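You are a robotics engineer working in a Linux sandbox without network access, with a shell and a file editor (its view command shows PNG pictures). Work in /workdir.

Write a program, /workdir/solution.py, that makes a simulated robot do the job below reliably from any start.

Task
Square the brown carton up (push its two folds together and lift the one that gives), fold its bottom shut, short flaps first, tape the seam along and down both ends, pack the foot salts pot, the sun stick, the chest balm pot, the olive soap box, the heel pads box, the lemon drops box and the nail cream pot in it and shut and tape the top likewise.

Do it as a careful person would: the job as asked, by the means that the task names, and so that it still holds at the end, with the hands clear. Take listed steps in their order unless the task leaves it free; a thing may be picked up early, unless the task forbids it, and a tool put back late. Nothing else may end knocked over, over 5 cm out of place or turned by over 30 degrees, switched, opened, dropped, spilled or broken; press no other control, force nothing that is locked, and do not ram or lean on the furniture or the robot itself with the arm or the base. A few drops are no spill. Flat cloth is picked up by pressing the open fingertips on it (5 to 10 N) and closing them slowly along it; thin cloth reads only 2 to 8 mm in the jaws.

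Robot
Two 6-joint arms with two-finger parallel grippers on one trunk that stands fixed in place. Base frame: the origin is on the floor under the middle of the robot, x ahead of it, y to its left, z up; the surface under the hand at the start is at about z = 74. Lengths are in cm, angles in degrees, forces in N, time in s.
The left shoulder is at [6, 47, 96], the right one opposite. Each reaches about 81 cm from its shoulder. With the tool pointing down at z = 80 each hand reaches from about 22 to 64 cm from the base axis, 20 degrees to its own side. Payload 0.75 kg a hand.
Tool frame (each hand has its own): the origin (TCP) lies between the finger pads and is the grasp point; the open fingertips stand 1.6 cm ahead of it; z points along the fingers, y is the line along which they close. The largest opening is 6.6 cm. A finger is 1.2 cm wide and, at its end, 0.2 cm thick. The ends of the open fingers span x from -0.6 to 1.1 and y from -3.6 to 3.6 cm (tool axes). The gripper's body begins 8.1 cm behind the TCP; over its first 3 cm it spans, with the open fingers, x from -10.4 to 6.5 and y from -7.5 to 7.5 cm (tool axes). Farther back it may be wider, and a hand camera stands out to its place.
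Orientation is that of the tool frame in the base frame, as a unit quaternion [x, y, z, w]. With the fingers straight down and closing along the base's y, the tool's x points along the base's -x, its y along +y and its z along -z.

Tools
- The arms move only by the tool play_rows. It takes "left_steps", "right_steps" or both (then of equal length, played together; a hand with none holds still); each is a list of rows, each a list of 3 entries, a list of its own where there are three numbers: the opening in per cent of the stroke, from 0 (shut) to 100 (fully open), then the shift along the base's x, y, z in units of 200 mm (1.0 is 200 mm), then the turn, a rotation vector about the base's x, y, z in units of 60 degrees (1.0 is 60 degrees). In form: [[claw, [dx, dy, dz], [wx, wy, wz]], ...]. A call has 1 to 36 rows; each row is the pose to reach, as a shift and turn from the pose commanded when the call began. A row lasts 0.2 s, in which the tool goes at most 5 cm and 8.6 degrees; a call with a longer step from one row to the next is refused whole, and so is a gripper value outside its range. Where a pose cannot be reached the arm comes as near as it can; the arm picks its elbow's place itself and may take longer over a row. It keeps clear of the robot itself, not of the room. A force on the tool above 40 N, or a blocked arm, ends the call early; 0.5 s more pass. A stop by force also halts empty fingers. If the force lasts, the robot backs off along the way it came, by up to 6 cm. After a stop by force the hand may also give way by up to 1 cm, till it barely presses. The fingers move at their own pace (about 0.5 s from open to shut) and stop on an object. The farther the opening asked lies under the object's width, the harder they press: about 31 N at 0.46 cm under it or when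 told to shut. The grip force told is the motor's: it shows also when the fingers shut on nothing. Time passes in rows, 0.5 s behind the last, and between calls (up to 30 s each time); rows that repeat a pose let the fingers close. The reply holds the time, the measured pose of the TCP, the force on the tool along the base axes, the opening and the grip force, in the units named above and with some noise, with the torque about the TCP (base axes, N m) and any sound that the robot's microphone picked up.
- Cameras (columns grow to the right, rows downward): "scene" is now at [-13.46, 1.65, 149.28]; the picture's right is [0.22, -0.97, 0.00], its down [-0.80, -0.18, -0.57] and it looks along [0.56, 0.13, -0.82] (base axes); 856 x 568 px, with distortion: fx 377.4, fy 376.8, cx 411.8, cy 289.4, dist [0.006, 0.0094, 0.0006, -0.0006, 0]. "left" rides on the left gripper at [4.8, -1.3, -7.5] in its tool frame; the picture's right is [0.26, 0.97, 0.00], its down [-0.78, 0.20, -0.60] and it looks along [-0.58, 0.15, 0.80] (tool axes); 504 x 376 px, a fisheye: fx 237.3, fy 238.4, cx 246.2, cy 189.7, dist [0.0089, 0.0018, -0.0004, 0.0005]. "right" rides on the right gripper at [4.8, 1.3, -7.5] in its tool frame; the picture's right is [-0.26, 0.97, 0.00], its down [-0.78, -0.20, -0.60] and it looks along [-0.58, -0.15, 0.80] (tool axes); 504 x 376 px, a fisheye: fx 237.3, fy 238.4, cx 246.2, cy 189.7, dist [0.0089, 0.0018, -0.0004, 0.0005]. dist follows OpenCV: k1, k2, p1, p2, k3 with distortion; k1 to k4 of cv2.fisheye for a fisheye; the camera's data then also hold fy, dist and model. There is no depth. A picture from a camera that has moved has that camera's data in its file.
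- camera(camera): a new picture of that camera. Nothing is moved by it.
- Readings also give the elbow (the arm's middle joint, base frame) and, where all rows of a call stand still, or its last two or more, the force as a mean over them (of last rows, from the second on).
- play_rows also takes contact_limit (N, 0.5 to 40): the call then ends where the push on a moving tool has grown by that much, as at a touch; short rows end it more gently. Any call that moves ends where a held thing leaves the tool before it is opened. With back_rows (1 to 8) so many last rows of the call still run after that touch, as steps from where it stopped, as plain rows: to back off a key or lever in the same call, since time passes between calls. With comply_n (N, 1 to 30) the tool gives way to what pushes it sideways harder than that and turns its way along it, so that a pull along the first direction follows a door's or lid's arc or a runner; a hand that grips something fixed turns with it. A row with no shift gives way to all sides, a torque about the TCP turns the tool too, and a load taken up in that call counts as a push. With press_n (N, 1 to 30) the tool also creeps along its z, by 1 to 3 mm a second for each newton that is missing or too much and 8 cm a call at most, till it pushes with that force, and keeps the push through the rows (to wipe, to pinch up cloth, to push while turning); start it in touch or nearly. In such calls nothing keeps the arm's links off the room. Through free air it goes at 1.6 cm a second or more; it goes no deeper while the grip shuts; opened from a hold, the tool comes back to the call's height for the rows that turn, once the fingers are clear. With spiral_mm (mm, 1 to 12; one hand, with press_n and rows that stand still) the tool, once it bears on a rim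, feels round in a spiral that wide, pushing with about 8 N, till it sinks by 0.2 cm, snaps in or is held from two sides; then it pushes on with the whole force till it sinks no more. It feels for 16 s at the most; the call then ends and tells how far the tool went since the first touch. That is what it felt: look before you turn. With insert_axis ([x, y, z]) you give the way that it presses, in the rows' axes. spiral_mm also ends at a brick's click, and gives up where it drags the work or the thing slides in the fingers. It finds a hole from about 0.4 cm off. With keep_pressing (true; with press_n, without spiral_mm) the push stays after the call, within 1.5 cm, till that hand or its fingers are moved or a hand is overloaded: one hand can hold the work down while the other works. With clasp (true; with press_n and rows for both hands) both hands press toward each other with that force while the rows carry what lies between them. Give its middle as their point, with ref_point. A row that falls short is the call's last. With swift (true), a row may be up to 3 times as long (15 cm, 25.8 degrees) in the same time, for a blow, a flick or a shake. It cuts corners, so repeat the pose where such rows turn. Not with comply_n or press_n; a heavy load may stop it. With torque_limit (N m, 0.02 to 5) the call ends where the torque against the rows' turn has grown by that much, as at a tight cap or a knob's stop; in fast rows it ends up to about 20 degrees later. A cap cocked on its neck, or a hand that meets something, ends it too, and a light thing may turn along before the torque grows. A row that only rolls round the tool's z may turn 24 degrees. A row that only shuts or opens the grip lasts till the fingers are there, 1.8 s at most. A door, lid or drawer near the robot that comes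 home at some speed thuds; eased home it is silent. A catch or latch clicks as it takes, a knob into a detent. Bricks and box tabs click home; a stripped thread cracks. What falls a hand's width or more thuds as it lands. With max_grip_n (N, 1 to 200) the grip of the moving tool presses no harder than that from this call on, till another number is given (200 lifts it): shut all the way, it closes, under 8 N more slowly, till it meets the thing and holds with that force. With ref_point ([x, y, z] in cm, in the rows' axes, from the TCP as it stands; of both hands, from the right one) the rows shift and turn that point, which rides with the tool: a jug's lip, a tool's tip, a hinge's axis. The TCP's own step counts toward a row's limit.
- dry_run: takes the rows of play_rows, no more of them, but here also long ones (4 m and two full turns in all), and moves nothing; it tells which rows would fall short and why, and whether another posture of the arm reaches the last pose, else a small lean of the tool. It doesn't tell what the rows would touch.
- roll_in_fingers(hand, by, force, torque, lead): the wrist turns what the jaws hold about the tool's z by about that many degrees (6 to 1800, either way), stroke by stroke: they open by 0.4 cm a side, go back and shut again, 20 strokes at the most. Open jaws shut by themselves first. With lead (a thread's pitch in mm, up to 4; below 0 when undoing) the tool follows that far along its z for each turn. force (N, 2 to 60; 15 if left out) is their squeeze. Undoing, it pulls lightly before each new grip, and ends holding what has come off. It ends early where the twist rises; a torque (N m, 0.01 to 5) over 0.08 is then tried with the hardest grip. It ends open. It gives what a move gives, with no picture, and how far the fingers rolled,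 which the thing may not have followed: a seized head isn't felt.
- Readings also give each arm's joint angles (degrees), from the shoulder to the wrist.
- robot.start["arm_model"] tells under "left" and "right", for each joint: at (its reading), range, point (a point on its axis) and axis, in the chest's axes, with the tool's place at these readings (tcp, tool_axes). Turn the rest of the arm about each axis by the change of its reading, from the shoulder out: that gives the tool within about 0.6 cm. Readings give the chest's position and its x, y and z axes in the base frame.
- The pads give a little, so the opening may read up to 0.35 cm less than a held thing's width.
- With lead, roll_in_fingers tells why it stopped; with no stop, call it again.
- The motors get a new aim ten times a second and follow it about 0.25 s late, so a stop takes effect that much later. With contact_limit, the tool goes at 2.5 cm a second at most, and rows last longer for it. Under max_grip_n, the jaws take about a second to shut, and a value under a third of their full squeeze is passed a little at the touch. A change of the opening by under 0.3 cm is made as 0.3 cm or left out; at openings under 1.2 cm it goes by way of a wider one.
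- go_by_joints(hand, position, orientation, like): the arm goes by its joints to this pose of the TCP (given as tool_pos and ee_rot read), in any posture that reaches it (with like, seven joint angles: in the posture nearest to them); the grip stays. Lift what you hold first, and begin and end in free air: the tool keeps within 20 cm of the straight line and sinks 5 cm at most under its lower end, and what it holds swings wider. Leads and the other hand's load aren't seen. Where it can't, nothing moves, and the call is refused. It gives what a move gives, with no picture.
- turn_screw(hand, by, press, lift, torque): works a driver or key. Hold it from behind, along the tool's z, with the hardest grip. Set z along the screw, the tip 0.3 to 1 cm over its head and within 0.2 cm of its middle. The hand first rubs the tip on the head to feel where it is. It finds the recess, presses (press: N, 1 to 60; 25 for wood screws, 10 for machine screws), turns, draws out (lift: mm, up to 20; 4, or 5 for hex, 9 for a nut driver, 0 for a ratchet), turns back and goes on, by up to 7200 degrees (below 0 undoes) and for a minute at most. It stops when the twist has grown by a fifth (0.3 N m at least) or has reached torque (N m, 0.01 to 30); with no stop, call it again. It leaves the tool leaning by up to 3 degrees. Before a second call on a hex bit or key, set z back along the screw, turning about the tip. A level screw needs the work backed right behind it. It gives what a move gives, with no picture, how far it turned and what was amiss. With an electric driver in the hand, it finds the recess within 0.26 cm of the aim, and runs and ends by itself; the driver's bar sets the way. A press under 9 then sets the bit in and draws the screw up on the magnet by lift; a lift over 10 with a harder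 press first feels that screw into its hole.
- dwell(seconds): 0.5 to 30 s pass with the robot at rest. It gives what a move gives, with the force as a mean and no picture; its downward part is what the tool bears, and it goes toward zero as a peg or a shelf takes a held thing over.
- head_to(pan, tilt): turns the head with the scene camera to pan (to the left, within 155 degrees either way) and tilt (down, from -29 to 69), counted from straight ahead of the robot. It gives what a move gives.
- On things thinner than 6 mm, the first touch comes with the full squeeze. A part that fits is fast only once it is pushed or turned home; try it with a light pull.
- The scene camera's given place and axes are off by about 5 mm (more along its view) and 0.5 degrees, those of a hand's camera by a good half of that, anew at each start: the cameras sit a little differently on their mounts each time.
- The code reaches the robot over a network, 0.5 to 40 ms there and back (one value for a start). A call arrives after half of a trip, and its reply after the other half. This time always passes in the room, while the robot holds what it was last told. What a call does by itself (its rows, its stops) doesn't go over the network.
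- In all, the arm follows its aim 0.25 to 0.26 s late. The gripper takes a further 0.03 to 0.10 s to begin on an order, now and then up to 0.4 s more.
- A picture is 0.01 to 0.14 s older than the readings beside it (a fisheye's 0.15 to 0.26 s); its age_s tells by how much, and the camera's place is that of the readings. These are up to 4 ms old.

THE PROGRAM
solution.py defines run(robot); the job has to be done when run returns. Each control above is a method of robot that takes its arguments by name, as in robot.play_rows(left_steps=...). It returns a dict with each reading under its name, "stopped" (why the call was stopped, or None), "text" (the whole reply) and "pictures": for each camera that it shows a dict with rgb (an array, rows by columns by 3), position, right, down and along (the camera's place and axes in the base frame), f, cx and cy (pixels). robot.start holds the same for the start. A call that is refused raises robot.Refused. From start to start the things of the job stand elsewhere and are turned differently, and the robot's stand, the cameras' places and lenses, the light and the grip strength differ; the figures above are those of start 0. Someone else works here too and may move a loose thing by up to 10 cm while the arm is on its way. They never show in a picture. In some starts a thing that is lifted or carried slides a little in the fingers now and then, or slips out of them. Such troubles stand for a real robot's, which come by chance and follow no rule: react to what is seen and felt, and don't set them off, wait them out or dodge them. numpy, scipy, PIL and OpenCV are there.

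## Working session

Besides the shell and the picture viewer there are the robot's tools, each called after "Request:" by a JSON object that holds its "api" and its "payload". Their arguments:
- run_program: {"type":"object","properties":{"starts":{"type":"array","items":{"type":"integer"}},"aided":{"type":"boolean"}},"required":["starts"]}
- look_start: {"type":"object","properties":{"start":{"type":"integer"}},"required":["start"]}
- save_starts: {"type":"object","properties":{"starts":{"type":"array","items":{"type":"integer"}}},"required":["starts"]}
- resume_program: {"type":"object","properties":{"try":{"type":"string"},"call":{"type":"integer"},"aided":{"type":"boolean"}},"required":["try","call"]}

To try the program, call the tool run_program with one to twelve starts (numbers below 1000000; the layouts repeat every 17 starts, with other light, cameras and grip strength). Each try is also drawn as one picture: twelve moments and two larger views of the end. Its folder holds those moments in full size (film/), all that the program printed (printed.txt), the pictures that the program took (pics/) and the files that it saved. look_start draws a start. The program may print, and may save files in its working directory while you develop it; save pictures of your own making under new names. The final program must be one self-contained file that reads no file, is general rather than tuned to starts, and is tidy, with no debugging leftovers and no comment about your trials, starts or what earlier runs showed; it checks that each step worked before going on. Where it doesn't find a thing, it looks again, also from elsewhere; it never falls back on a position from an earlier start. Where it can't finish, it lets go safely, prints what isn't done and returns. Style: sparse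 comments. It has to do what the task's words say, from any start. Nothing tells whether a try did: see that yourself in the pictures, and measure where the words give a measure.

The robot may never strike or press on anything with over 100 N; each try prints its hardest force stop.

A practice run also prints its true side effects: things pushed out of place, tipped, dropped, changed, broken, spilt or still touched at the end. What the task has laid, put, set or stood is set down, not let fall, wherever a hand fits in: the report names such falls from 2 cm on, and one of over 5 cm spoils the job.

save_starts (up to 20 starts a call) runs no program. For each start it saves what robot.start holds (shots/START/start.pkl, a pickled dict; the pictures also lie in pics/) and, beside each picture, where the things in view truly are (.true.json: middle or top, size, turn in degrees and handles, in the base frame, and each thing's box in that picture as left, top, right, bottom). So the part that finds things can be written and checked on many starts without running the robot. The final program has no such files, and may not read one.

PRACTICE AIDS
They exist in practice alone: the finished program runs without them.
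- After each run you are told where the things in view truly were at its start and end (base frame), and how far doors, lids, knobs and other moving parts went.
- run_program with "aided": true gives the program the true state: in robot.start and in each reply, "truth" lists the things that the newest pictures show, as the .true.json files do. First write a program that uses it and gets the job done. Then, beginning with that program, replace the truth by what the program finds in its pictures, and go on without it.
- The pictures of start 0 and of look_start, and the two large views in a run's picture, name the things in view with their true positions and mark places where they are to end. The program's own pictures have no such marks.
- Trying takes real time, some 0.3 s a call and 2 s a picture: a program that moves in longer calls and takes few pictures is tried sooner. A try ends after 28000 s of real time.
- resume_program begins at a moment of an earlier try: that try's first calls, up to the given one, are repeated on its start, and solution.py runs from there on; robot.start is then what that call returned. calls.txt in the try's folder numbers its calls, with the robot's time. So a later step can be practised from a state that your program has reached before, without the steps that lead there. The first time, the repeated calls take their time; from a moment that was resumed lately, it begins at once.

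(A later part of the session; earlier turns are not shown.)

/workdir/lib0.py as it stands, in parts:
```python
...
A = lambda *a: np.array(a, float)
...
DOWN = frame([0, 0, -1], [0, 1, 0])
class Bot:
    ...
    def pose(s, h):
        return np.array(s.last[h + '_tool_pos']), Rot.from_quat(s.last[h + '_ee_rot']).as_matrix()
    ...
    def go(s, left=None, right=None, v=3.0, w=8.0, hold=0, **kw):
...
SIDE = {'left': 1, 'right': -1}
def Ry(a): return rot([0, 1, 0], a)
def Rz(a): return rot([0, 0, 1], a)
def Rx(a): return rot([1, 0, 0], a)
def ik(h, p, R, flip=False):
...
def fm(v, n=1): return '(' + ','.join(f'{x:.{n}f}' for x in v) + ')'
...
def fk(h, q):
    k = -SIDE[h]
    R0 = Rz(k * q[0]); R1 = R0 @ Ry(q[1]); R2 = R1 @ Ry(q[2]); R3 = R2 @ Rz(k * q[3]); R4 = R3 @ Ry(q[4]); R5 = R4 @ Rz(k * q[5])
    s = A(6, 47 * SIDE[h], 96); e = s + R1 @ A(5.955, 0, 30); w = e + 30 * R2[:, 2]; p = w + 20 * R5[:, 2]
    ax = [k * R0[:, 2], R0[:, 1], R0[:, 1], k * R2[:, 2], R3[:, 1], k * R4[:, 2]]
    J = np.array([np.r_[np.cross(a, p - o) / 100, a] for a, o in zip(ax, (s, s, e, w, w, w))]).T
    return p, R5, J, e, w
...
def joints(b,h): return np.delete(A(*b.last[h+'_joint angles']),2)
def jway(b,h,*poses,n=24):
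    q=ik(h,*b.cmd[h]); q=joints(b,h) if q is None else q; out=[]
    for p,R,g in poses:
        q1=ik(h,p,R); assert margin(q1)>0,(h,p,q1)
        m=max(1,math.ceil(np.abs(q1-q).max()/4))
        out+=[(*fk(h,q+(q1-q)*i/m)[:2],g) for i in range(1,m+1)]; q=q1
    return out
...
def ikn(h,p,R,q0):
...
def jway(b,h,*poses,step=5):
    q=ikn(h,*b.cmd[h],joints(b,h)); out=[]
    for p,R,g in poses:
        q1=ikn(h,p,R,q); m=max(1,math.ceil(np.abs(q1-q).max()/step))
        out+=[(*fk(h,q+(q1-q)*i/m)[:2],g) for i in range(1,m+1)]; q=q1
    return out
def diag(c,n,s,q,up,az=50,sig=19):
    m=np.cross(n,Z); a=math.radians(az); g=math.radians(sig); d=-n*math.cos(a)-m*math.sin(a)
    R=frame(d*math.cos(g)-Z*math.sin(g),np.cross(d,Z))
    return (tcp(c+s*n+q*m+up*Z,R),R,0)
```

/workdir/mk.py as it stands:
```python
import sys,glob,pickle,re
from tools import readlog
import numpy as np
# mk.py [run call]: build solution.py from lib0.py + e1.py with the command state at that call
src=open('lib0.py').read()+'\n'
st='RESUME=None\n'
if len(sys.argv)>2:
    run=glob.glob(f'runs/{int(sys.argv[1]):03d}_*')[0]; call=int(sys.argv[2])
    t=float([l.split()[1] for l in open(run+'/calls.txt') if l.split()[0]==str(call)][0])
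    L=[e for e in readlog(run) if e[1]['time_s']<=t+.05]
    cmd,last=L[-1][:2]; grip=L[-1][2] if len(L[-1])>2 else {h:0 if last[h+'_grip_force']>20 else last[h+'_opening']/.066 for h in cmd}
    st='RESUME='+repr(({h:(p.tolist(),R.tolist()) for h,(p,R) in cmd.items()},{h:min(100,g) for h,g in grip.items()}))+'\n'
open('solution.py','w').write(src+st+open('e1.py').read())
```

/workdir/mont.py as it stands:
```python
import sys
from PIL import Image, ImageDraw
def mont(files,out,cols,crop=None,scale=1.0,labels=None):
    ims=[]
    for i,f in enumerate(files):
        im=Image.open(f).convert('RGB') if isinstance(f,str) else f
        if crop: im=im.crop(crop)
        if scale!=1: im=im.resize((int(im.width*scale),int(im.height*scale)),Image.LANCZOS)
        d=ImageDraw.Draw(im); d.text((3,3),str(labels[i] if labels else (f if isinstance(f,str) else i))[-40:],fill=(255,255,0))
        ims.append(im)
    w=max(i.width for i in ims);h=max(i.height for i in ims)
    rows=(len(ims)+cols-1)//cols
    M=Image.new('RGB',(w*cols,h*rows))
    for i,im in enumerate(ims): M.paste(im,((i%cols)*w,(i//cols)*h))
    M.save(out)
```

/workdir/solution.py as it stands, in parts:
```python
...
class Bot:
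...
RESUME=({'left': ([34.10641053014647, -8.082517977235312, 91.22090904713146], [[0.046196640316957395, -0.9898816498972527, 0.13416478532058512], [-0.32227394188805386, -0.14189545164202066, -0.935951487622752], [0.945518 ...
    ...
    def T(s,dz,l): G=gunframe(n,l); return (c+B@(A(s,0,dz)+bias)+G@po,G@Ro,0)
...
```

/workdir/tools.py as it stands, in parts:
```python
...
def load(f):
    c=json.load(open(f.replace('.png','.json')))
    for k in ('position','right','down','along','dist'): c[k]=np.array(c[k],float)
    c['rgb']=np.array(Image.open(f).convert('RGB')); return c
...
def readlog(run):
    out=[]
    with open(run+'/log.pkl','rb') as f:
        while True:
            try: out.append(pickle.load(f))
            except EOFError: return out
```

```bash
cd /workdir; cat > e1.py <<'E'
def run(robot):
    b=Bot(robot); rng=np.random.default_rng(1); out=[]
    PL=[(A(35,22,102),DOWN),(A(55,22,98),Ry(-20)@DOWN),(A(30,15,100),Rx(-60)@DOWN),(A(45,15,105),Rz(-40)@Rx(-65)@DOWN),(A(38,35,92),DOWN)]
    M=np.diag([1,-1,1.])
    for p,R in PL:
        P={'left':(p,R),'right':(M@p,M@R@M)}
        b.go(**{h:jway(b,h,(*P[h],100)) for h in P},v=4)
        for sg in (np.ones(6),-np.ones(6),A(1,-1,1,-1,1,-1),A(-1,1,-1,1,-1,1)):
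            q={h:ik(h,*P[h]) for h in P}
            b.go(**{h:[(*fk(h,q[h]-sg*a)[:2],100) for a in (2,4,4,4,3,2,1,0)] for h in P},v=4)
            d1={h:joints(b,h)-q[h] for h in P}
            b.go(**{h:[(*P[h],100)] for h in P},hold=3)
            for h in P: out.append((h,q[h],sg,d1[h],joints(b,h)-q[h],b.pose(h)[0]-P[h][0],A(*b.last[h+'_ft_force']),A(*b.last[h+'_wrist_torque'])))
    pickle.dump(out,open('fr.pkl','wb'))
E
python3 mk.py
```

```text
(no output)
```

Request:
{"api": "run_program", "payload": {"starts": [3,5]}}

```text
start 3: the program ran to its end; ended at 85 s after 45 calls; force stops 0; side effects: none; picture: runs/049_start3/film.png
truly, at the start (base frame, cm): foot salts pot middle [63.8, 16.5, 77.7], turned -75.0 degrees; brown carton inside top [36.1, 1.3, 82.7], turned -88.0 degrees; sun stick middle [45.9, -31.3, 78.8], turned -70.0 degrees; chest balm pot middle [45.6, 22.1, 77.0], turned -33.0 degrees; olive soap box middle [37.2, 29.0, 78.6], turned -160.0 degrees; heel pads box middle [58.2, -21.8, 78.4], turned 118.0 degrees; lemon drops box middle [31.8, -27.7, 77.9], turned 34.0 degrees; nail cream pot middle [31.4, 22.3, 77.4], turned 12.0 degrees; brown carton back bottom flap middle [32.2, -13.8, 76.0], turned to 0.0 degrees (shut 90.0, open 0.0); brown carton back wall middle [41.1, -13.5, 76.0], turned to 178.0 degrees (shut 90.0, open 0.0); packing board middle [40.8, -6.1, 74.4], turned -88.0 degrees; brown carton front bottom flap middle [31.7, 1.2, 75.1], turned to 0.0 degrees (shut 90.0, open 0.0); brown carton back top flap middle [50.0, -13.3, 76.0], turned to 0.0 degrees (shut 90.0, open 0.0); brown carton left bottom flap middle [32.0, 4.7, 75.7], turned to 0.0 degrees (shut 90.0, open 0.0); brown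 carton left wall middle [40.5, 4.9, 75.7], turned to 2.0 degrees (shut 90.0, open 0.0); brown carton front top flap middle [49.5, 1.7, 75.1], turned to 0.0 degrees (shut 90.0, open 0.0)
truly, at the end (base frame, cm): foot salts pot middle [63.8, 16.5, 77.7], turned -75.0 degrees; brown carton inside top [36.1, 1.3, 82.7], turned -88.0 degrees; sun stick middle [45.9, -31.3, 78.8], turned -70.0 degrees; chest balm pot middle [45.6, 22.1, 77.0], turned -33.0 degrees; olive soap box middle [37.2, 29.0, 78.6], turned -160.0 degrees; heel pads box middle [58.2, -21.8, 78.4], turned 118.0 degrees; lemon drops box middle [31.8, -27.7, 77.9], turned 34.0 degrees; nail cream pot middle [31.4, 22.3, 77.4], turned 12.0 degrees; red tape gun middle [43.4, -45.0, 77.8], turned 2.0 degrees; brown carton right wall middle [41.2, -17.1, 75.3], turned to 2.0 degrees (shut 90.0, open 0.0); brown carton right bottom flap middle [32.7, -17.3, 75.3], turned to -0.0 degrees (shut 90.0, open 0.0); brown carton back wall middle [41.1, -13.5, 76.0], turned to 178.0 degrees (shut 90.0, open 0.0); brown carton back bottom flap middle [32.2, -13.8, 76.0], turned to 0.0 degrees (shut 90.0, open 0.0); brown carton back top flap middle [50.0, -13.3, 76.0], turned to 0.0 degrees (shut 90.0, open 0.0); packing board middle [40.8, -6.1, 74.4], turned -88.0 degrees; brown carton left wall middle [40.5, 4.9, 75.7], turned to 2.0 degrees (shut 90.0, open 0.0)
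truly, parts that move: brown carton back bottom flap turns from 90 (shut) to 0 (open) degrees: 0 at the start, 0 to 0 on the way, 0 at the end; brown carton back wall turns from 90 (shut) to 0 (open) degrees: 178 at the start, 178 to 178 on the way, 178 at the end; brown carton front bottom flap turns from 90 (shut) to 0 (open) degrees: 0 at the start, 0 to 0 on the way, 0 at the end; brown carton back top flap turns from 90 (shut) to 0 (open) degrees: 0 at the start, 0 to 0 on the way, 0 at the end; brown carton left bottom flap turns from 90 (shut) to 0 (open) degrees: 0 at the start, 0 to 0 on the way, 0 at the end; brown carton left wall turns from 90 (shut) to 0 (open) degrees: 2 at the start, 2 to 2 on the way, 2 at the end; brown carton front top flap turns from 90 (shut) to 0 (open) degrees: 0 at the start, 0 to 0 on the way, 0 at the end; brown carton left top flap turns from 90 (shut) to 0 (open) degrees: 0 at the start, 0 to 0 on the way, 0 at the end

start 5: the program ran to its end; ended at 86 s after 45 calls; force stops 0; side effects: none; picture: runs/049_start5/film.png
truly, at the start (base frame, cm): brown carton middle [41.3, 10.5, 75.1], turned -89.0 degrees; foot salts pot middle [55.7, 35.1, 78.6], turned -176.0 degrees; brown carton inside top [36.8, 10.4, 82.7], turned -89.0 degrees; sun stick middle [57.9, -1.1, 78.8], turned 156.0 degrees; chest balm pot middle [57.7, 21.5, 77.0], turned 74.0 degrees; olive soap box middle [32.0, 35.4, 78.6], turned -146.0 degrees; heel pads box middle [51.1, -19.1, 78.4], turned -47.0 degrees; lemon drops box middle [41.5, -21.5, 77.9], turned 69.0 degrees; nail cream pot middle [43.6, 31.5, 77.4], turned 128.0 degrees; brown carton back bottom flap middle [32.7, -4.6, 76.0], turned to 0.0 degrees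 (shut 90.0, open 0.0); brown carton back wall middle [41.6, -4.5, 76.0], turned to 178.0 degrees (shut 90.0, open 0.0); packing board middle [41.5, 3.0, 74.4], turned -89.0 degrees; brown carton back top flap middle [50.5, -4.3, 76.0], turned to 0.0 degrees (shut 90.0, open 0.0); brown carton front bottom flap middle [32.4, 10.3, 75.1], turned to 0.0 degrees (shut 90.0, open 0.0); brown carton left bottom flap middle [32.7, 13.9, 75.7], turned to 0.0 degrees (shut 90.0, open 0.0); brown carton left wall middle [41.2, 14.0, 75.7], turned to 2.0 degrees (shut 90.0, open 0.0)
truly, at the end (base frame, cm): brown carton middle [41.3, 10.5, 75.1], turned -89.0 degrees; foot salts pot middle [55.7, 35.1, 78.6], turned -176.0 degrees; brown carton inside top [36.8, 10.4, 82.7], turned -89.0 degrees; sun stick middle [57.9, -1.1, 78.8], turned 156.0 degrees; chest balm pot middle [57.7, 21.5, 77.0], turned 74.0 degrees; olive soap box middle [32.0, 35.4, 78.6], turned -146.0 degrees; heel pads box middle [51.1, -19.1, 78.4], turned -47.0 degrees; lemon drops box middle [41.5, -21.5, 77.9], turned 69.0 degrees; nail cream pot middle [43.6, 31.5, 77.4], turned 128.0 degrees; red tape gun middle [43.6, -35.9, 77.8], turned 1.0 degrees; brown carton left wall middle [41.2, 14.0, 75.7], turned to 2.0 degrees (shut 90.0, open 0.0); brown carton left bottom flap middle [32.7, 13.9, 75.7], turned to 0.0 degrees (shut 90.0, open 0.0); brown carton left top flap middle [49.7, 14.2, 75.7], turned to 0.0 degrees (shut 90.0, open 0.0); brown carton front bottom flap middle [32.4, 10.3, 75.1], turned to 0.0 degrees (shut 90.0, open 0.0); brown carton right bottom flap middle [33.2, -8.1, 75.3], turned to -0.0 degrees (shut 90.0, open 0.0); brown carton front top flap middle [50.2, 10.7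, 75.1], turned to 0.0 degrees (shut 90.0, open 0.0)
truly, parts that move: brown carton back bottom flap turns from 90 (shut) to 0 (open) degrees: 0 at the start, 0 to 0 on the way, 0 at the end; brown carton back wall turns from 90 (shut) to 0 (open) degrees: 178 at the start, 178 to 178 on the way, 178 at the end; brown carton back top flap turns from 90 (shut) to 0 (open) degrees: 0 at the start, 0 to 0 on the way, 0 at the end; brown carton front bottom flap turns from 90 (shut) to 0 (open) degrees: 0 at the start, 0 to 0 on the way, 0 at the end; brown carton left bottom flap turns from 90 (shut) to 0 (open) degrees: 0 at the start, 0 to 0 on the way, 0 at the end; brown carton left wall turns from 90 (shut) to 0 (open) degrees: 2 at the start, 2 to 2 on the way, 2 at the end; brown carton left top flap turns from 90 (shut) to 0 (open) degrees: 0 at the start, 0 to 0 on the way, 0 at the end; brown carton front top flap turns from 90 (shut) to 0 (open) degrees: 0 at the start, 0 to 0 on the way, 0 at the end
```

```bash
cd /workdir; cat > k7.py <<'E'
from tools import *
for run in ('049_start3','049_start5'):
    D=pickle.load(open(f'runs/{run}/fr.pkl','rb'))
    for h in SIDE:
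        E=[d for d in D if d[0]==h]
        for k in range(0,len(E),4):
            S=np.array([d[2] for d in E[k:k+4]]); Q=np.array([d[4] for d in E[k:k+4]]); Q1=np.array([d[3] for d in E[k:k+4]])
            mean=Q.mean(0); f=-(S*Q).mean(0); res=np.abs(Q-mean+S*f).max(0)
            print(run[-1],h[0],'q',fm(E[k][1],0),'mean',fm(mean,2),'fr',fm(f,2),'res',fm(res,1),'creep',fm(np.abs(Q1-Q).max(0),1), 'd',fm(np.mean([d[5] for d in E[k:k+4]],0)))
E
python3 k7.py
```

```text
3 l q (41,5,92,-0,84,41) mean (-0.21,-0.13,0.32,0.45,0.11,-0.26) fr (0.10,0.70,0.43,0.10,0.23,0.20) res (0.1,0.2,0.1,0.1,0.1,0.2) creep (0.0,0.1,0.1,0.1,0.1,0.1) d (-0.1,0.1,-0.1)
3 l q (31,28,68,-11,67,33) mean (-0.24,0.26,0.75,0.73,-0.33,-0.65) fr (0.08,0.70,0.57,0.08,-0.00,0.10) res (0.0,0.2,0.5,0.1,0.1,0.1) creep (0.1,0.2,0.6,0.5,0.2,0.2) d (-0.2,0.1,-0.7)
3 l q (31,-6,129,77,49,-20) mean (-0.23,-0.38,0.58,0.11,0.16,0.32) fr (0.22,0.50,0.53,0.30,0.03,-0.12) res (0.2,0.2,0.2,0.2,0.2,0.2) creep (0.1,0.1,0.2,0.2,0.2,0.3) d (-0.2,0.2,-0.0)
3 l q (20,40,53,63,107,-12) mean (-0.25,0.90,0.36,0.71,0.15,0.59) fr (0.08,1.00,0.28,0.25,0.33,0.20) res (0.0,0.1,0.2,0.1,0.1,0.3) creep (0.0,0.1,0.2,0.1,0.0,0.1) d (0.1,0.1,-0.7)
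3 l q (21,3,114,-0,63,21) mean (-0.66,-0.38,0.37,0.80,0.44,-1.06) fr (0.20,0.57,0.30,0.05,0.10,0.15) res (0.2,0.2,0.1,0.1,0.2,0.2) creep (0.0,0.1,0.2,0.0,0.1,0.3) d (-0.3,0.3,0.1)
3 r q (41,5,92,0,84,41) mean (-0.06,-0.10,0.07,0.35,0.11,-0.19) fr (0.15,0.73,0.27,0.10,0.27,0.28) res (0.1,0.1,0.0,0.1,0.1,0.1) creep (0.1,0.2,0.2,0.0,0.1,0.0) d (-0.1,0.0,0.0)
3 r q (31,28,68,-11,67,33) mean (-0.19,0.51,0.25,0.63,-0.15,-0.50) fr (0.08,0.75,0.28,0.03,0.23,0.25) res (0.2,0.0,0.4,0.2,0.5,0.1) creep (0.0,0.2,0.1,0.1,0.2,0.0) d (-0.1,0.0,-0.6)
3 r q (31,-6,129,77,49,-20) mean (0.12,-0.38,0.31,0.29,-0.26,0.74) fr (0.13,0.55,0.55,0.28,0.30,0.10) res (0.1,0.4,0.0,0.1,0.1,0.3) creep (0.1,0.1,0.1,0.2,0.1,0.1) d (-0.1,-0.0,0.1)
3 r q (20,40,53,63,107,-12) mean (-0.20,0.98,-0.19,0.91,-0.02,1.07) fr (0.17,0.92,0.42,0.25,0.15,0.28) res (0.0,0.1,0.2,0.1,0.0,0.2) creep (0.0,0.1,0.1,0.0,0.2,0.0) d (0.3,0.1,-0.5)
3 r q (21,3,114,0,63,21) mean (-0.16,-0.36,0.22,0.72,0.21,-0.53) fr (0.25,0.50,0.45,0.08,0.12,0.22) res (0.2,0.2,0.2,0.1,0.1,0.2) creep (0.1,0.1,0.1,0.1,0.3,0.1) d (-0.2,0.0,0.1)
5 l q (41,5,92,-0,84,41) mean (0.09,0.10,0.15,-0.18,0.01,-0.01) fr (0.20,0.62,0.35,0.17,0.12,0.25) res (0.1,0.1,0.2,0.1,0.1,0.1) creep (0.0,0.1,0.1,0.1,0.1,0.1) d (-0.0,0.0,-0.1)
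5 l q (31,28,68,-11,67,33) mean (0.03,0.23,0.88,0.08,-0.55,-0.18) fr (0.10,0.78,0.35,0.08,0.12,0.12) res (0.1,0.1,0.2,0.1,0.2,0.1) creep (0.0,0.1,0.2,0.2,0.0,0.2) d (-0.2,0.0,-0.7)
5 l q (31,-6,129,77,49,-20) mean (0.17,-0.35,0.56,0.31,-0.66,0.42) fr (0.07,0.48,0.25,0.20,0.15,0.23) res (0.1,0.1,0.1,0.2,0.2,0.2) creep (0.1,0.0,0.1,0.0,0.3,0.1) d (-0.1,0.1,-0.1)
5 l q (20,40,53,63,107,-12) mean (-0.13,0.43,0.94,0.56,-0.55,0.39) fr (0.10,0.77,0.25,0.20,0.18,0.05) res (0.1,0.1,0.2,0.2,0.1,0.1) creep (0.1,0.1,0.2,0.2,0.2,0.1) d (0.1,-0.0,-0.6)
5 l q (21,3,114,-0,63,21) mean (-0.11,-0.43,0.47,0.25,0.06,-0.31) fr (0.10,0.53,0.25,0.10,0.18,0.30) res (0.1,0.1,0.0,0.2,0.1,0.2) creep (0.0,0.2,0.2,0.1,0.1,0.2) d (-0.2,0.1,0.1)
5 r q (41,5,92,0,84,41) mean (-0.16,0.02,-0.35,0.33,0.41,-0.16) fr (0.15,0.65,0.30,0.12,0.27,0.20) res (0.1,0.0,0.0,0.1,0.1,0.1) creep (0.1,0.1,0.2,0.1,0.2,0.2) d (0.0,-0.0,0.2)
5 r q (31,28,68,-11,67,33) mean (-0.17,0.41,0.13,0.76,0.12,-0.70) fr (0.05,0.80,0.35,0.20,0.15,0.20) res (0.1,0.0,0.1,0.2,0.1,0.2) creep (0.0,0.2,0.3,0.1,0.0,0.2) d (-0.1,0.0,-0.5)
5 r q (31,-6,129,77,49,-20) mean (0.05,-0.40,0.11,0.19,0.06,0.72) fr (0.10,0.43,0.25,0.07,0.27,0.18) res (0.1,0.1,0.1,0.1,0.2,0.1) creep (0.0,0.1,0.2,0.1,0.3,0.3) d (-0.1,-0.0,0.2)
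5 r q (20,40,53,63,107,-12) mean (-0.20,0.88,-0.21,1.09,0.18,1.34) fr (0.03,0.82,0.45,0.28,0.10,-0.05) res (0.1,0.1,0.2,0.2,0.1,0.0) creep (0.1,0.1,0.1,0.1,0.1,0.0) d (0.2,0.0,-0.3)
5 r q (21,3,114,0,63,21) mean (-0.36,-0.56,-0.03,0.88,0.71,-0.76) fr (0.20,0.60,0.35,0.13,0.07,0.25) res (0.0,0.1,0.1,0.2,0.1,0.2) creep (0.1,0.1,0.1,0.1,0.2,0.4) d (-0.2,-0.0,0.4)
```

```bash
cd /workdir; cat > k8.py <<'E'
from tools import *
X=[];Y=[]
for run in ('047_start3','048_start3','046_start3'):
    for cmd,r,g in readlog(glob.glob('runs/'+run)[0]):
        for h in SIDE:
            qm=np.delete(A(*r[h+'_joint angles']),2)
            q=ikn(h,A(*r[h+'_tool_pos']),Rot.from_quat(r[h+'_ee_rot']).as_matrix(),qm); qc=ikn(h,*cmd[h],qm)
            J=fk(h,q)[2]; tau=J.T@np.r_[r[h+'_ft_force'],r[h+'_wrist_torque']]
            X.append(q-qc);Y.append(tau)
X=np.array(X);Y=np.array(Y)
for h in (0,1):
  for j in range(6):
    p=np.polyfit(X[h::2,j],Y[h::2,j],1); print(h,j,p,'Nm/rad',round(p[0]*57.3,1),'res',np.std(Y[h::2,j]-np.polyval(p,X[h::2,j])).round(2),'range',np.ptp(X[h::2,j]).round(1))
for run in ('049_start3','049_start5'):
  D=pickle.load(open(f'runs/{run}/fr.pkl','rb'))
  X=np.array([d[4] for d in D]); Y=np.array([fk(d[0],d[1])[2].T@np.r_[d[6],d[7]] for d in D])
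  for j in range(6):
    p=np.polyfit(X[:,j],Y[:,j],1); print(j,p,'res',np.std(Y[:,j]-np.polyval(p,X[:,j])).round(2))
E
python3 k8.py
```

```text
0 0 [1.07 0.03] Nm/rad 61.4 res 0.37 range 1.6
0 1 [6.63 5.45] Nm/rad 379.9 res 0.5 range 0.5
0 2 [ 2.21 -3.66] Nm/rad 126.9 res 0.35 range 0.8
0 3 [0.23 0.78] Nm/rad 13.4 res 0.12 range 1.4
0 4 [ 1.8  -0.53] Nm/rad 103.0 res 0.2 range 0.5
0 5 [ 0.19 -0.58] Nm/rad 10.8 res 0.04 range 3.4
1 0 [ 1.45 -0.42] Nm/rad 82.9 res 0.74 range 6.5
1 1 [ 2.68 -1.34] Nm/rad 153.6 res 1.8 range 3.2
1 2 [ 4.45 -3.66] Nm/rad 255.0 res 1.04 range 2.7
1 3 [ 0.72 -0.37] Nm/rad 41.5 res 0.79 range 3.8
1 4 [1.08 0.36] Nm/rad 61.8 res 1.68 range 1.5
1 5 [0.15 0.07] Nm/rad 8.4 res 0.12 range 10.3
0 [0.77 0.03] res 0.88
1 [0.68 0.27] res 0.91
2 [ 2.27 -0.82] res 1.31
3 [-0.08 -0.01] res 0.29
4 [ 2.14 -0.4 ] res 1.33
5 [ 0.01 -0.  ] res 0.05
0 [ 0.16 -0.1 ] res 0.76
1 [0.86 0.31] res 0.73
2 [ 1.4  -0.45] res 1.24
3 [ 0.04 -0.04] res 0.24
4 [ 0.67 -0.23] res 1.28
5 [ 0.01 -0.01] res 0.05
```

```bash
mkdir -p /workdir/src; cd /workdir; cat > src/a_geom.py <<'E'
"""Squares up, folds, tapes, packs and seals a carton with two soft arms. Units: cm, degrees, N."""
import math
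from collections import namedtuple

import cv2
import numpy as np
from scipy.spatial.transform import Rotation

SIDE = {'left': 1, 'right': -1}
X, Y, Z = np.eye(3)
Pose = namedtuple('Pose', 'p R grip push', defaults=(None, None))


class Failed(Exception):
    pass


# ---------------------------------------------------------------- geometry

def vec(*a):
    return np.array(a, float)


def unit(v):
    return np.asarray(v, float) / np.linalg.norm(v)


def sin(a):
    return np.sin(np.radians(a))


def cos(a):
    return np.cos(np.radians(a))


def atan(y, x):
    return np.degrees(np.arctan2(y, x))


def wrap(a, period=360):
    return (a + period / 2) % period - period / 2


def turn(rotvec):
    return Rotation.from_rotvec(np.radians(rotvec)).as_matrix()


def turn_of(R):
    return np.degrees(Rotation.from_matrix(R).as_rotvec())


def rx(a):
    c, s = cos(a), sin(a)
    return np.array([[1, 0, 0], [0, c, -s], [0, s, c]])


def ry(a):
    c, s = cos(a), sin(a)
    return np.array([[c, 0, s], [0, 1, 0], [-s, 0, c]])


def rz(a):
    c, s = cos(a), sin(a)
    return np.array([[c, -s, 0], [s, c, 0], [0, 0, 1]])


def frame(z, y):
    z = unit(z)
    y = unit(y - z * (y @ z))
    return np.column_stack([np.cross(y, z), y, z])


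DOWN = frame(-Z, Y)
TIP = 1.6


def tip_at(point, R, grip=None, push=None):
    return Pose(np.asarray(point, float) - TIP * R[:, 2], R, grip, push)


def shifted(pose, by):
    return pose._replace(p=pose.p + by)


E
cat > src/b_arm.py <<'E'
# ---------------------------------------------------------------- arms

LOW = vec(-175, -104, 14, -175, -105, -175)
HIGH = vec(175, 70, 178, 175, 126, 175)
FRICTION = vec(.13, .66, .38, .15, .18, .2)
STIFFNESS = np.radians(vec(80, 80, 80, 40, 40, 10))
STROKE = 6.59


def forward(side, q):
    """Tool position, tool axes and the six joints' axes and places."""
    k = -SIDE[side]
    R0 = rz(k * q[0])
    R1 = R0 @ ry(q[1])
    R2 = R1 @ ry(q[2])
    R3 = R2 @ rz(k * q[3])
    R5 = R3 @ ry(q[4]) @ rz(k * q[5])
    shoulder = vec(6, -47 * k, 96)
    elbow = shoulder + R1 @ vec(5.955, 0, 30)
    wrist = elbow + 30 * R2[:, 2]
    axes = np.array([k * Z, R0[:, 1], R0[:, 1], k * R2[:, 2], R3[:, 1], k * R5[:, 2]])
    return wrist + 20 * R5[:, 2], R5, axes, np.array([shoulder, shoulder, elbow, wrist, wrist, wrist])


def postures(side, p, R):
    """The joint angles that reach a pose, with the wrist bent either way."""
    w = p - 20 * R[:, 2] - vec(6, 47 * SIDE[side], 96)
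    upper, fore = 30.585, 30.0
    c = (w @ w - upper ** 2 - fore ** 2) / (2 * upper * fore)
    if c > 1:
        return []
    bend = math.degrees(math.acos(max(-1, c)))
    q0 = atan(w[1], w[0])
    q1 = atan(math.hypot(w[0], w[1]), w[2]) - atan(fore * sin(bend), upper + fore * cos(bend)) - 11.22
    q2 = bend + 11.22
    M = (rz(q0) @ ry(q1 + q2)).T @ R
    q3, q4, q5 = atan(M[1, 2], M[0, 2]), atan(math.hypot(M[0, 2], M[1, 2]), M[2, 2]), atan(M[2, 1], -M[2, 0])
    k = -SIDE[side]
    return [vec(k * q0, q1, q2, wrap(k * q3 + flip), sign * q4, wrap(k * q5 + flip))
            for sign, flip in ((1, 0), (-1, 180))]


def room(q):
    return min((q - LOW).min(), (HIGH - q).min())


def inverse(side, p, R, near, least=0):
    found = [q for q in postures(side, p, R) if room(q) > least]
    return min(found, key=lambda q: np.abs(q - near).max(), default=None)


class Arm:
    """One arm. Its commands lead the wanted pose by the sag, friction and push that the soft joints need."""

    def __init__(self, side, reading):
        self.side = side
        self.bias = np.zeros(6)
        self.load = None
        self.read(reading)
        self.grip = self.opening
        self.restart()

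    def read(self, reading):
        self.p = vec(*reading[self.side + '_tool_pos'])
        self.R = Rotation.from_quat(reading[self.side + '_ee_rot']).as_matrix()
        self.opening = reading[self.side + '_opening']
        self.joints = np.delete(vec(*reading[self.side + '_joint angles']), 2)

    def restart(self):
        self.sent = self.p, self.R
        self.aim = Pose(self.p, self.R)
        self.q = self.measured()
        self.slip = np.zeros(6)

    def measured(self):
        q = inverse(self.side, self.p, self.R, self.joints, -20)
        return self.joints if q is None else q

    @property
    def tip(self):
        return self.p + TIP * self.R[:, 2]

    def give(self, q, force, point):
        """How far the joints yield to a force on a point of the tool."""
        p, R, axes, places = forward(self.side, q)
        return np.cross(axes, p + R @ point - places) @ force / 100 / STIFFNESS

    def sag(self, q):
        sag = self.bias + vec(0, .026 * (q[1] - 8), .25, 0, 0, 0)
        return sag if self.load is None else sag + self.give(q, -self.load[0] * Z, self.load[1])

    def command(self, pose):
        q = inverse(self.side, pose.p, pose.R, self.q, -3)
        if q is None:
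            raise Failed(f'the {self.side} arm does not reach {pose.p.round()}')
        self.slip = np.clip(self.slip + (q - self.q) / .25, -1, 1)
        self.q, self.aim = q, pose
        if pose.grip is not None:
            self.grip = pose.grip
        lead = FRICTION * self.slip - self.sag(q)
        if pose.push is not None:
            lead += self.give(q, *pose.push)
        return (*forward(self.side, q + lead)[:2], self.grip)

    def learn(self):
        """In free air: takes the error that is left into the bias, and returns it in cm."""
        error = self.measured() - self.q
        if np.abs(error).max() < 6:
            self.bias += error
            self.slip = np.where(np.abs(error) > .15, -np.sign(error), self.slip)
        return np.linalg.norm(self.p - self.aim.p)


def between(a, b, t):
    push = None
    if a.push is not None or b.push is not None:
        f0, f1 = (np.zeros(3) if e.push is None else e.push[0] for e in (a, b))
        push = f0 + (f1 - f0) * t, (b.push or a.push)[1]
    return Pose(a.p + (b.p - a.p) * t, turn(turn_of(b.R @ a.R.T) * t) @ a.R, b.grip, push)


def steps_between(p0, R0, p1, R1, speed, spin):
    return max(1, math.ceil(max(np.linalg.norm(p1 - p0) / speed, np.linalg.norm(turn_of(R1 @ R0.T)) / spin) - 1e-6))


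class Body:
    def __init__(self, robot):
        self.robot = robot
        self.arms = {side: Arm(side, robot.start) for side in SIDE}
        self.left, self.right = self.arms['left'], self.arms['right']
        self.sounds = []

    def take(self, reply):
        for arm in self.arms.values():
            arm.read(reply)
            if reply['stopped']:
                arm.restart()
        self.sounds += str(reply.get('heard') or '').replace(',', ' ').split()
        return not reply['stopped']

    def go(self, speed=3.0, spin=6.0, hold=0, options=None, **ways):
        """Moves through poses, given for left, right or both. Ways of equal length keep step."""
        ways = {s: [w] if isinstance(w, Pose) else list(w) for s, w in ways.items()}
        counts = {s: [steps_between(a.p, a.R, b.p, b.R, speed, spin) for a, b in zip([self.arms[s].aim] + w, w)]
                  for s, w in ways.items()}
        if len({len(w) for w in ways.values()}) == 1:
            counts = dict.fromkeys(ways, np.max(list(counts.values()), 0))
        poses = {s: [between(a, b, (i + 1) / n) if i + 1 < n else b
                     for a, b, n in zip([self.arms[s].aim] + w, w, counts[s]) for i in range(n)]
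                 for s, w in ways.items()}
        for s, way in poses.items():
            for pose in way:
                if not any(room(q) > -3 for q in postures(s, pose.p, pose.R)):
                    raise Failed(f'the {s} arm does not reach {pose.p.round()}')
        last = {s: self.arms[s].sent for s in ways}
        rows = []
        for i in range(max(map(len, poses.values())) + hold):
            now = {s: self.arms[s].command(w[min(i, len(w) - 1)]) for s, w in poses.items()}
            n = max(steps_between(*last[s][:2], *now[s][:2], 4.9, 8.4) for s in now)
            rows += [{s: between(Pose(*last[s][:2]), Pose(*now[s]), (j + 1) / n) for s in now} for j in range(n)]
            last = now
        for i in range(0, len(rows), 36):
            if not self.play(rows[i:i + 36], options or {}):
                return False
        return True

    def play(self, rows, options):
        steps = {}
        for side in rows[0]:
            p, R = self.arms[side].sent
            steps[side + '_steps'] = [[float(np.clip(100 * r[side].grip / STROKE, 0, 100)),
                                       ((r[side].p - p) / 20).tolist(),
                                       (turn_of(r[side].R @ R.T) / 60).tolist()] for r in rows]
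        reply = self.robot.play_rows(**steps, **options)
        for side, row in rows[-1].items():
            self.arms[side].sent = row.p, row.R
        return self.take(reply)

    def settle(self, *sides, within=.2):
        for _ in range(2):
            off = [s for s in sides if self.arms[s].learn() > within]
            if not off:
                break
            self.go(**{s: self.arms[s].aim for s in off})

    def swing(self, side, *poses, step=5.0):
        """The way through poses when the joints turn evenly."""
        q, way = self.arms[side].q, []
        for pose in poses:
            goal = inverse(side, pose.p, pose.R, q, 6)
            if goal is None:
                goal = inverse(side, pose.p, pose.R, q)
            if goal is None:
                raise Failed(f'the {side} arm does not reach {pose.p.round()}')
            n = max(1, math.ceil(np.abs(goal - q).max() / step))
            way += [Pose(*forward(side, q + (goal - q) * (i + 1) / n)[:2], pose.grip) for i in range(n)]
            q = goal
        return way

    def picture(self, camera):
        return self.robot.camera(camera=camera)['pictures'][camera]


E
cat > src/dev.py <<'E'
import pickle, base64, zlib
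np.set_printoptions(precision=2, suppress=True, linewidth=160)
def fm(v, n=1): return '(' + ','.join(f'{x:.{n}f}' for x in v) + ')'
class Spy:
    """dev wrapper: keeps the newest truth, logs everything"""
    def __init__(s, robot): s._r = robot; s.start = robot.start; s.Refused = robot.Refused; s.T = {}; s.last = robot.start; s.n = CALL0; s.tag = ''; s.note(robot.start)
    def note(s, r):
        if r.get('truth'): s.T = {t['name'].replace('brown carton ', ''): t for t in r['truth']}
        if 'time_s' in r: s.last = r
    def __getattr__(s, k):
        f = getattr(s._r, k)
        def g(**a):
            r = f(**a); s.n += 1; s.note(r)
            if r.get('stopped'): print('STOP', s.n, r['stopped'][:80])
            if k == 'camera':
                c = r['pictures'][a['camera']]
                with open('shots.pkl', 'ab') as o: pickle.dump((s.n, s.tag, a['camera'], {**c, 'rgb': cv2.imencode('.png', c['rgb'])[1]}, r.get('truth'), {k: v for k, v in s.last.items() if k not in ('pictures', 'text', 'truth')}), o)
            return r
        return g
def save(obj, name):
    b = obj if isinstance(obj, Body) else obj.body
    r = b.robot; b.robot = None
    def flat(o):
        if isinstance(o, Pose): return ('#Pose', [flat(x) for x in o])
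        if type(o).__module__ == Body.__module__: return ('#' + type(o).__name__, {k: flat(v) for k, v in o.__dict__.items() if k not in ('left', 'right') or not isinstance(v, Arm)})
        if isinstance(o, dict): return {k: flat(v) for k, v in o.items()}
        if isinstance(o, (list, tuple)): return type(o)(flat(x) for x in o)
        return o
    pickle.dump((r.n, flat(obj)), open(f'ck_{name}.pkl', 'wb')); b.robot = r
def restore(blob, robot):
    def un(o):
        if isinstance(o, tuple) and len(o) == 2 and isinstance(o[0], str) and o[0][:1] == '#':
            if o[0] == '#Pose': return Pose(*[un(x) for x in o[1]])
            x = object.__new__(globals()[o[0][1:]]); x.__dict__.update({k: un(v) for k, v in o[1].items()}); return x
        if isinstance(o, dict): return {k: un(v) for k, v in o.items()}
        if isinstance(o, (list, tuple)): return type(o)(un(x) for x in o)
        return o
    obj = un(pickle.loads(zlib.decompress(base64.b64decode(blob)))[1])
    b = obj if isinstance(obj, Body) else obj.body
    b.robot = robot; b.left, b.right = b.arms['left'], b.arms['right']
    if b is not obj: obj.left, obj.right = b.left, b.right
    return obj
def flaps(b):
    return ' '.join(f"{''.join(w[0] for w in n.split()[:2])}={t['now']:.0f}" for n, t in sorted(b.robot.T.items()) if 'flap' in n)
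def tbox(b, end='bottom'):
    T = b.robot.T; P = {k: vec(*T[f'{k} {end} flap']['pivot']) for k in ('left', 'right', 'front', 'back') if f'{k} {end} flap' in T}
    if 'left' in P and 'right' in P: c = (P['left'] + P['right']) / 2; n = unit((P['left'] - P['right']) * vec(1, 1, 0))
    else: c = (P['front'] + P['back']) / 2 - .4 * Z; n = unit(np.cross(Z, P['back'] - P['front']))
    return c, n * np.sign(n @ vec(-.5, 1, 0))
def guntrue(b):
    t = b.robot.T['red tape gun']; h = vec(*t['handles'][0]); d = unit(vec(*t['centre']) - h)
    w = unit(np.cross(d, -b.right.R[:, 1])); u = turn(-10.2 * w) @ d; G = np.column_stack([u, np.cross(w, u), w])
    return h + 23.5 * u - 3.3 * G[:, 1], G
E
cat > mk2.py <<'E'
import sys,glob,pickle,base64,zlib
# mk2.py [run checkpoint]: solution.py = src/[a-z]_*.py + dev.py + e2.py
src=''.join(open(f).read() for f in sorted(glob.glob('src/[a-y]_*.py')))
st='STATE=None\nCALL0=0\nFROM=None\n'
if len(sys.argv)>2:
    run=glob.glob(f'runs/{sys.argv[1].zfill(3)}*')[0]; raw=open(f'{run}/ck_{sys.argv[2]}.pkl','rb').read(); n=pickle.loads(raw)[0]
    st=f'STATE={base64.b64encode(zlib.compress(raw))!r}\nCALL0={n}\nFROM={sys.argv[2]!r}\n'; print('resume',run[5:],n)
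open('solution.py','w').write(src+open('src/dev.py').read()+st+open('e2.py').read())
E
python3 mk.py 42 203; grep -o '^RESUME=.*' solution.py > res.txt; cut -c1-100 res.txt
```

```text
RESUME=({'left': ([34.10641053014647, -8.082517977235312, 91.22090904713146], [[0.046196640316957395
```

```bash
cd /workdir; (cat res.txt; cat <<'E'
def gunframe(t,lean):
    u=-(Z*cos(lean)+t*sin(lean)); v=Z*sin(lean)-t*cos(lean); return np.column_stack([u,v,np.cross(u,v)])
def diag(c,n,s,q,up,az=50,sig=19):
    m=np.cross(n,Z); d=-n*cos(az)-m*sin(az); return tip_at(c+s*n+q*m+up*Z,frame(d*cos(sig)-Z*sin(sig),np.cross(d,Z)),0)
po,Ro=vec(-19.02,3.35,-1.22),frame(vec(.57,0,-.82),-Y); ROLLER=Ro.T@-po
def run(robot):
    robot=Spy(robot)
    if STATE: b=restore(STATE,robot)
    else:
        b=Body(robot)
        for h,(p,R) in RESUME[0].items():
            a=b.arms[h]; a.sent=np.array(p),np.array(R); a.aim=Pose(*a.sent); a.q=inverse(h,*a.sent,a.joints); a.grip=0
        b.right.load=4.2,Ro.T@(vec(-11,4,0)-po)
    b.picture('scene'); c,n=vec(37.4,-9.35,92.2),unit(vec(-.85,.53,0)); m=np.cross(n,Z); B=np.column_stack([n,m,Z])
    def T(s,dz,l,fn=0,fz=0): G=gunframe(n,l); return Pose(c+B@vec(s,-.8,dz+.2)+G@po,G@Ro,0,(fn*n+fz*Z,ROLLER))
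    def rep(tag,cam=0):
        b.picture('scene'); s=f'{robot.n} {tag} read {fm((b.right.p+b.right.R@ROLLER-c)@B)}'
        try: c1,n1=tbox(b)
        except KeyError: c1,n1=c,n
        if 'red tape gun' in robot.T:
            o,G=guntrue(b); B1=np.column_stack([n1,np.cross(n1,Z),Z]); u=G[:,0]@B1
            s+=f' true {fm((o-c1)@B1)} lean {atan(-u[0],-u[2]):.0f} side {57*u[1]:.0f} box{fm(((c1-c)@B)[:2])}'
        print(s,flaps(b)[:11],*b.sounds); b.sounds=[]
        if cam: b.picture('left')
    def mv(*p,cam=0): b.go(right=T(*p),speed=.7,spin=4,hold=1); rep(p,cam)
    if not STATE:
        b.go(right=[T(-16,5,10),T(-15,-4,0)]); b.settle('right'); rep('free')
        mv(-11.8,-4,0,6); mv(-11.8,0,0,6); mv(-11.8,3.2,0); mv(-10,3.2,0); mv(-10,1.8,0,0,-7); mv(-6,1.8,0,0,-7); mv(-2,1.8,0,0,-7)
        b.go(left=[diag(c,n,2.5,-2,2),diag(c,n,0,5.5,2),diag(c,n,0,5.5,-1.5)],speed=1,hold=2)
        mv(2,1.8,0,0,-7); mv(6,1.8,0,0,-7); mv(10.3,1.8,0,0,-7,cam=1); save(b,'top')
    mv(10.3,3,0); mv(12,3,60); mv(14,1.5,60); mv(14,-.7,60); b.settle('right'); rep('free')
    mv(12,-.7,60,-6); mv(12,-4.5,60,-6,cam=1); save(b,'wall')
    mv(13,-4.5,40); mv(13,-4.5,25); mv(13,-4.5,10,cam=1);  mv(15,-2,10);  mv(15,6,10)
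E
) > e2.py; python3 mk2.py
```

```text
(no output)
```

Request:
{"api": "resume_program", "payload": {"try": "042_start3", "call": 203, "aided": true}}

```text
start 3: the program ran to its end; ended at 420 s after 54 calls; force stops 0; side effects: pk carton is still touched; pk gun is still touched; pk carton back bottom is still touched; picture: runs/050_start3/film.png
truly, at the start (base frame, cm): foot salts pot middle [63.8, 16.5, 77.7], turned -75.0 degrees; brown carton inside top [36.1, 1.3, 82.7], turned -88.0 degrees; sun stick middle [45.9, -31.3, 78.8], turned -70.0 degrees; chest balm pot middle [45.6, 22.1, 77.0], turned -33.0 degrees; olive soap box middle [37.2, 29.0, 78.6], turned -160.0 degrees; heel pads box middle [58.2, -21.8, 78.4], turned 118.0 degrees; lemon drops box middle [31.8, -27.7, 77.9], turned 34.0 degrees; nail cream pot middle [31.4, 22.3, 77.4], turned 12.0 degrees; brown carton back bottom flap middle [32.2, -13.8, 76.0], turned to 0.0 degrees (shut 90.0, open 0.0); brown carton back wall middle [41.1, -13.5, 76.0], turned to 178.0 degrees (shut 90.0, open 0.0); packing board middle [40.8, -6.1, 74.4], turned -88.0 degrees; brown carton front bottom flap middle [31.7, 1.2, 75.1], turned to 0.0 degrees (shut 90.0, open 0.0); brown carton back top flap middle [50.0, -13.3, 76.0], turned to 0.0 degrees (shut 90.0, open 0.0); brown carton left bottom flap middle [32.0, 4.7, 75.7], turned to 0.0 degrees (shut 90.0, open 0.0); brown carton left wall middle [40.5, 4.9, 75.7], turned to 2.0 degrees (shut 90.0, open 0.0); brown carton front top flap middle [49.5, 1.7, 75.1], turned to 0.0 degrees (shut 90.0, open 0.0)
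truly, at the end (base frame, cm): brown carton middle [19.7, 0.9, 87.1], turned -102.0 degrees; foot salts pot middle [63.8, 16.5, 77.7], turned -75.0 degrees; brown carton inside top [27.1, -0.7, 91.8], turned -102.0 degrees; sun stick middle [46.0, -32.1, 78.8], turned -70.0 degrees; chest balm pot middle [46.4, 21.0, 77.0], turned -30.0 degrees; olive soap box middle [37.5, 28.3, 78.6], turned -160.0 degrees; heel pads box middle [58.3, -22.6, 78.4], turned 118.0 degrees; lemon drops box middle [32.0, -28.7, 77.9], turned 32.0 degrees; nail cream pot middle [31.7, 21.5, 77.4], turned 11.0 degrees; brown carton back wall middle [34.6, -2.9, 87.5], turned to 92.6 degrees (shut 90.0, open 0.0); red tape gun middle [23.5, -4.9, 114.0], turned -113.0 degrees; brown carton back bottom flap middle [31.1, -2.2, 94.2], turned to 63.4 degrees (shut 90.0, open 0.0); brown carton back top flap middle [34.4, -2.9, 78.7], turned to 6.3 degrees (shut 90.0, open 0.0); brown carton left bottom flap middle [28.4, 6.3, 92.2], turned to 86.7 degrees (shut 90.0, open 0.0); brown carton right bottom flap middle [25.7, -8.2, 92.1], turned to 89.0 degrees (shut 90.0, open 0.0); brown carton left wall middle [29.4, 9.9, 87.3], turned to 87.4 degrees (shut 90.0, open 0.0)
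truly, parts that move: brown carton back bottom flap turns from 90 (shut) to 0 (open) degrees: 0 at the start, 0 to 90.3 on the way, 63.4 at the end; brown carton back wall turns from 90 (shut) to 0 (open) degrees: 178 at the start, 89.2 to 178 on the way, 92.6 at the end; brown carton front bottom flap turns from 90 (shut) to 0 (open) degrees: 0 at the start, -37.8 to 85.6 on the way, -5.5 at the end; brown carton back top flap turns from 90 (shut) to 0 (open) degrees: 0 at the start, 0 to 9.8 on the way, 6.3 at the end; brown carton left bottom flap turns from 90 (shut) to 0 (open) degrees: 0 at the start, 0 to 90 on the way, 86.7 at the end; brown carton left wall turns from 90 (shut) to 0 (open) degrees: 2 at the start, 2 to 90.8 on the way, 87.4 at the end; brown carton front top flap turns from 90 (shut) to 0 (open) degrees: 0 at the start, 0 to 2.1 on the way, 0.9 at the end; brown carton right bottom flap turns from 90 (shut) to 0 (open) degrees: 89.7 at the start, 87.7 to 90 on the way, 89 at the end
5 free read (-15.0,-1.0,-4.0) true (-15.3,-0.9,-4.3) lean 1 side -0 box(-0.0,0.0) bb=90 fb=85
7 (-11.8, -4, 0, 6) read (-10.2,-1.4,-4.6) true (-12.8,-1.3,-5.3) lean 6 side -1 box(-0.0,0.0) bb=90 fb=85
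9 (-11.8, 0, 0, 6) read (-10.1,-1.3,-0.7) true (-12.8,-1.4,-1.4) lean 5 side -2 box(-0.0,0.0) bb=90 fb=85
11 (-11.8, 3.2, 0) read (-11.8,-0.9,3.3) true (-12.5,1.0,2.8) lean 2 side 5 box(-0.0,0.0) bb=90 fb=85
13 (-10, 3.2, 0) read (-10.3,-0.7,2.9) true (-10.8,1.0,2.5) lean 2 side 5 box(-0.0,0.0) bb=90 fb=85
15 (-10, 1.8, 0, 0, -7) read (-11.8,-2.8,-1.1) true (-12.7,-1.1,-1.8) lean 5 side 2 box(-0.0,0.0) bb=90 fb=85
17 (-6, 1.8, 0, 0, -7) read (-10.4,-3.5,-2.4) true (-12.7,-1.7,-3.1) lean 12 side 0 box(-0.0,0.0) bb=90 fb=85
19 (-2, 1.8, 0, 0, -7) read (-8.0,-3.5,-2.5) true (-13.3,-1.0,-2.6) lean 19 side -4 box(0.9,-1.0) bb=90 fb=86
22 (2, 1.8, 0, 0, -7) read (0.2,-3.0,-2.4) true (-14.7,2.8,-0.8) lean 25 side -9 box(9.5,1.5) bb=66 fb=53
24 (6, 1.8, 0, 0, -7) read (4.2,-2.9,-2.2) true (-14.5,3.9,0.3) lean 30 side -6 box(12.3,1.8) bb=65 fb=53
26 (10.3, 1.8, 0, 0, -7) read (7.0,-2.8,-2.2) true (-14.6,1.9,0.9) lean 34 side -3 box(12.7,1.8) bb=68 fb=52
29 (10.3, 3, 0) read (9.7,-0.1,2.9) true (-11.9,-0.3,5.5) lean 29 side -7 box(12.8,1.8) bb=64 bt=9 
31 (12, 3, 60) read (10.4,-0.4,4.6) true (-10.9,-3.9,6.2) lean 62 side 34 box(12.8,1.7) bb=64 bt=8 
33 (14, 1.5, 60) read (12.7,-0.0,3.6) true (-9.9,-5.9,5.1) lean 61 side 34 box(12.8,1.7) bb=64 bt=8 
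35 (14, -0.7, 60) read (13.2,0.1,1.5) true (-9.5,-6.4,2.9) lean 60 side 34 box(12.8,1.6) bb=63 bt=8 
38 free read (13.6,-0.8,-0.3) true (-10.2,-6.6,1.6) lean 61 side 34 box(12.9,1.6) bb=63 bt=7 
40 (12, -0.7, 60, -6) read (9.2,-1.5,-0.5) true (-12.0,-3.3,1.7) lean 65 side 32 box(12.9,1.6) bb=63 bt=8 
42 (12, -4.5, 60, -6) read (8.0,-1.3,-1.5) true (-12.5,-2.4,1.5) lean 74 side 33 box(12.9,1.3) bb=62 bt=10
45 (13, -4.5, 40) read (11.3,-0.6,-3.2) true (-12.2,-2.8,1.6) lean 57 side 28 box(13.1,1.3) bb=62 bt=9 
47 (13, -4.5, 25) read (12.3,0.1,-3.3) true (-12.4,-2.5,1.6) lean 47 side 18 box(13.1,1.3) bb=62 bt=9 
49 (13, -4.5, 10) read (14.9,-0.3,-4.8) true (-13.2,-7.7,1.1) lean 43 side -9 box(13.1,1.4) bb=63 bt=8 
52 (15, -2, 10) read (15.5,-0.4,-2.5) true (-12.4,-7.5,2.5) lean 41 side -5 box(13.1,1.4) bb=64 bt=7 
54 (15, 6, 10) read (17.3,-0.2,5.9) true (-11.2,-8.9,10.1) lean 36 side -7 box(13.3,1.6) bb=63 bt=6
```

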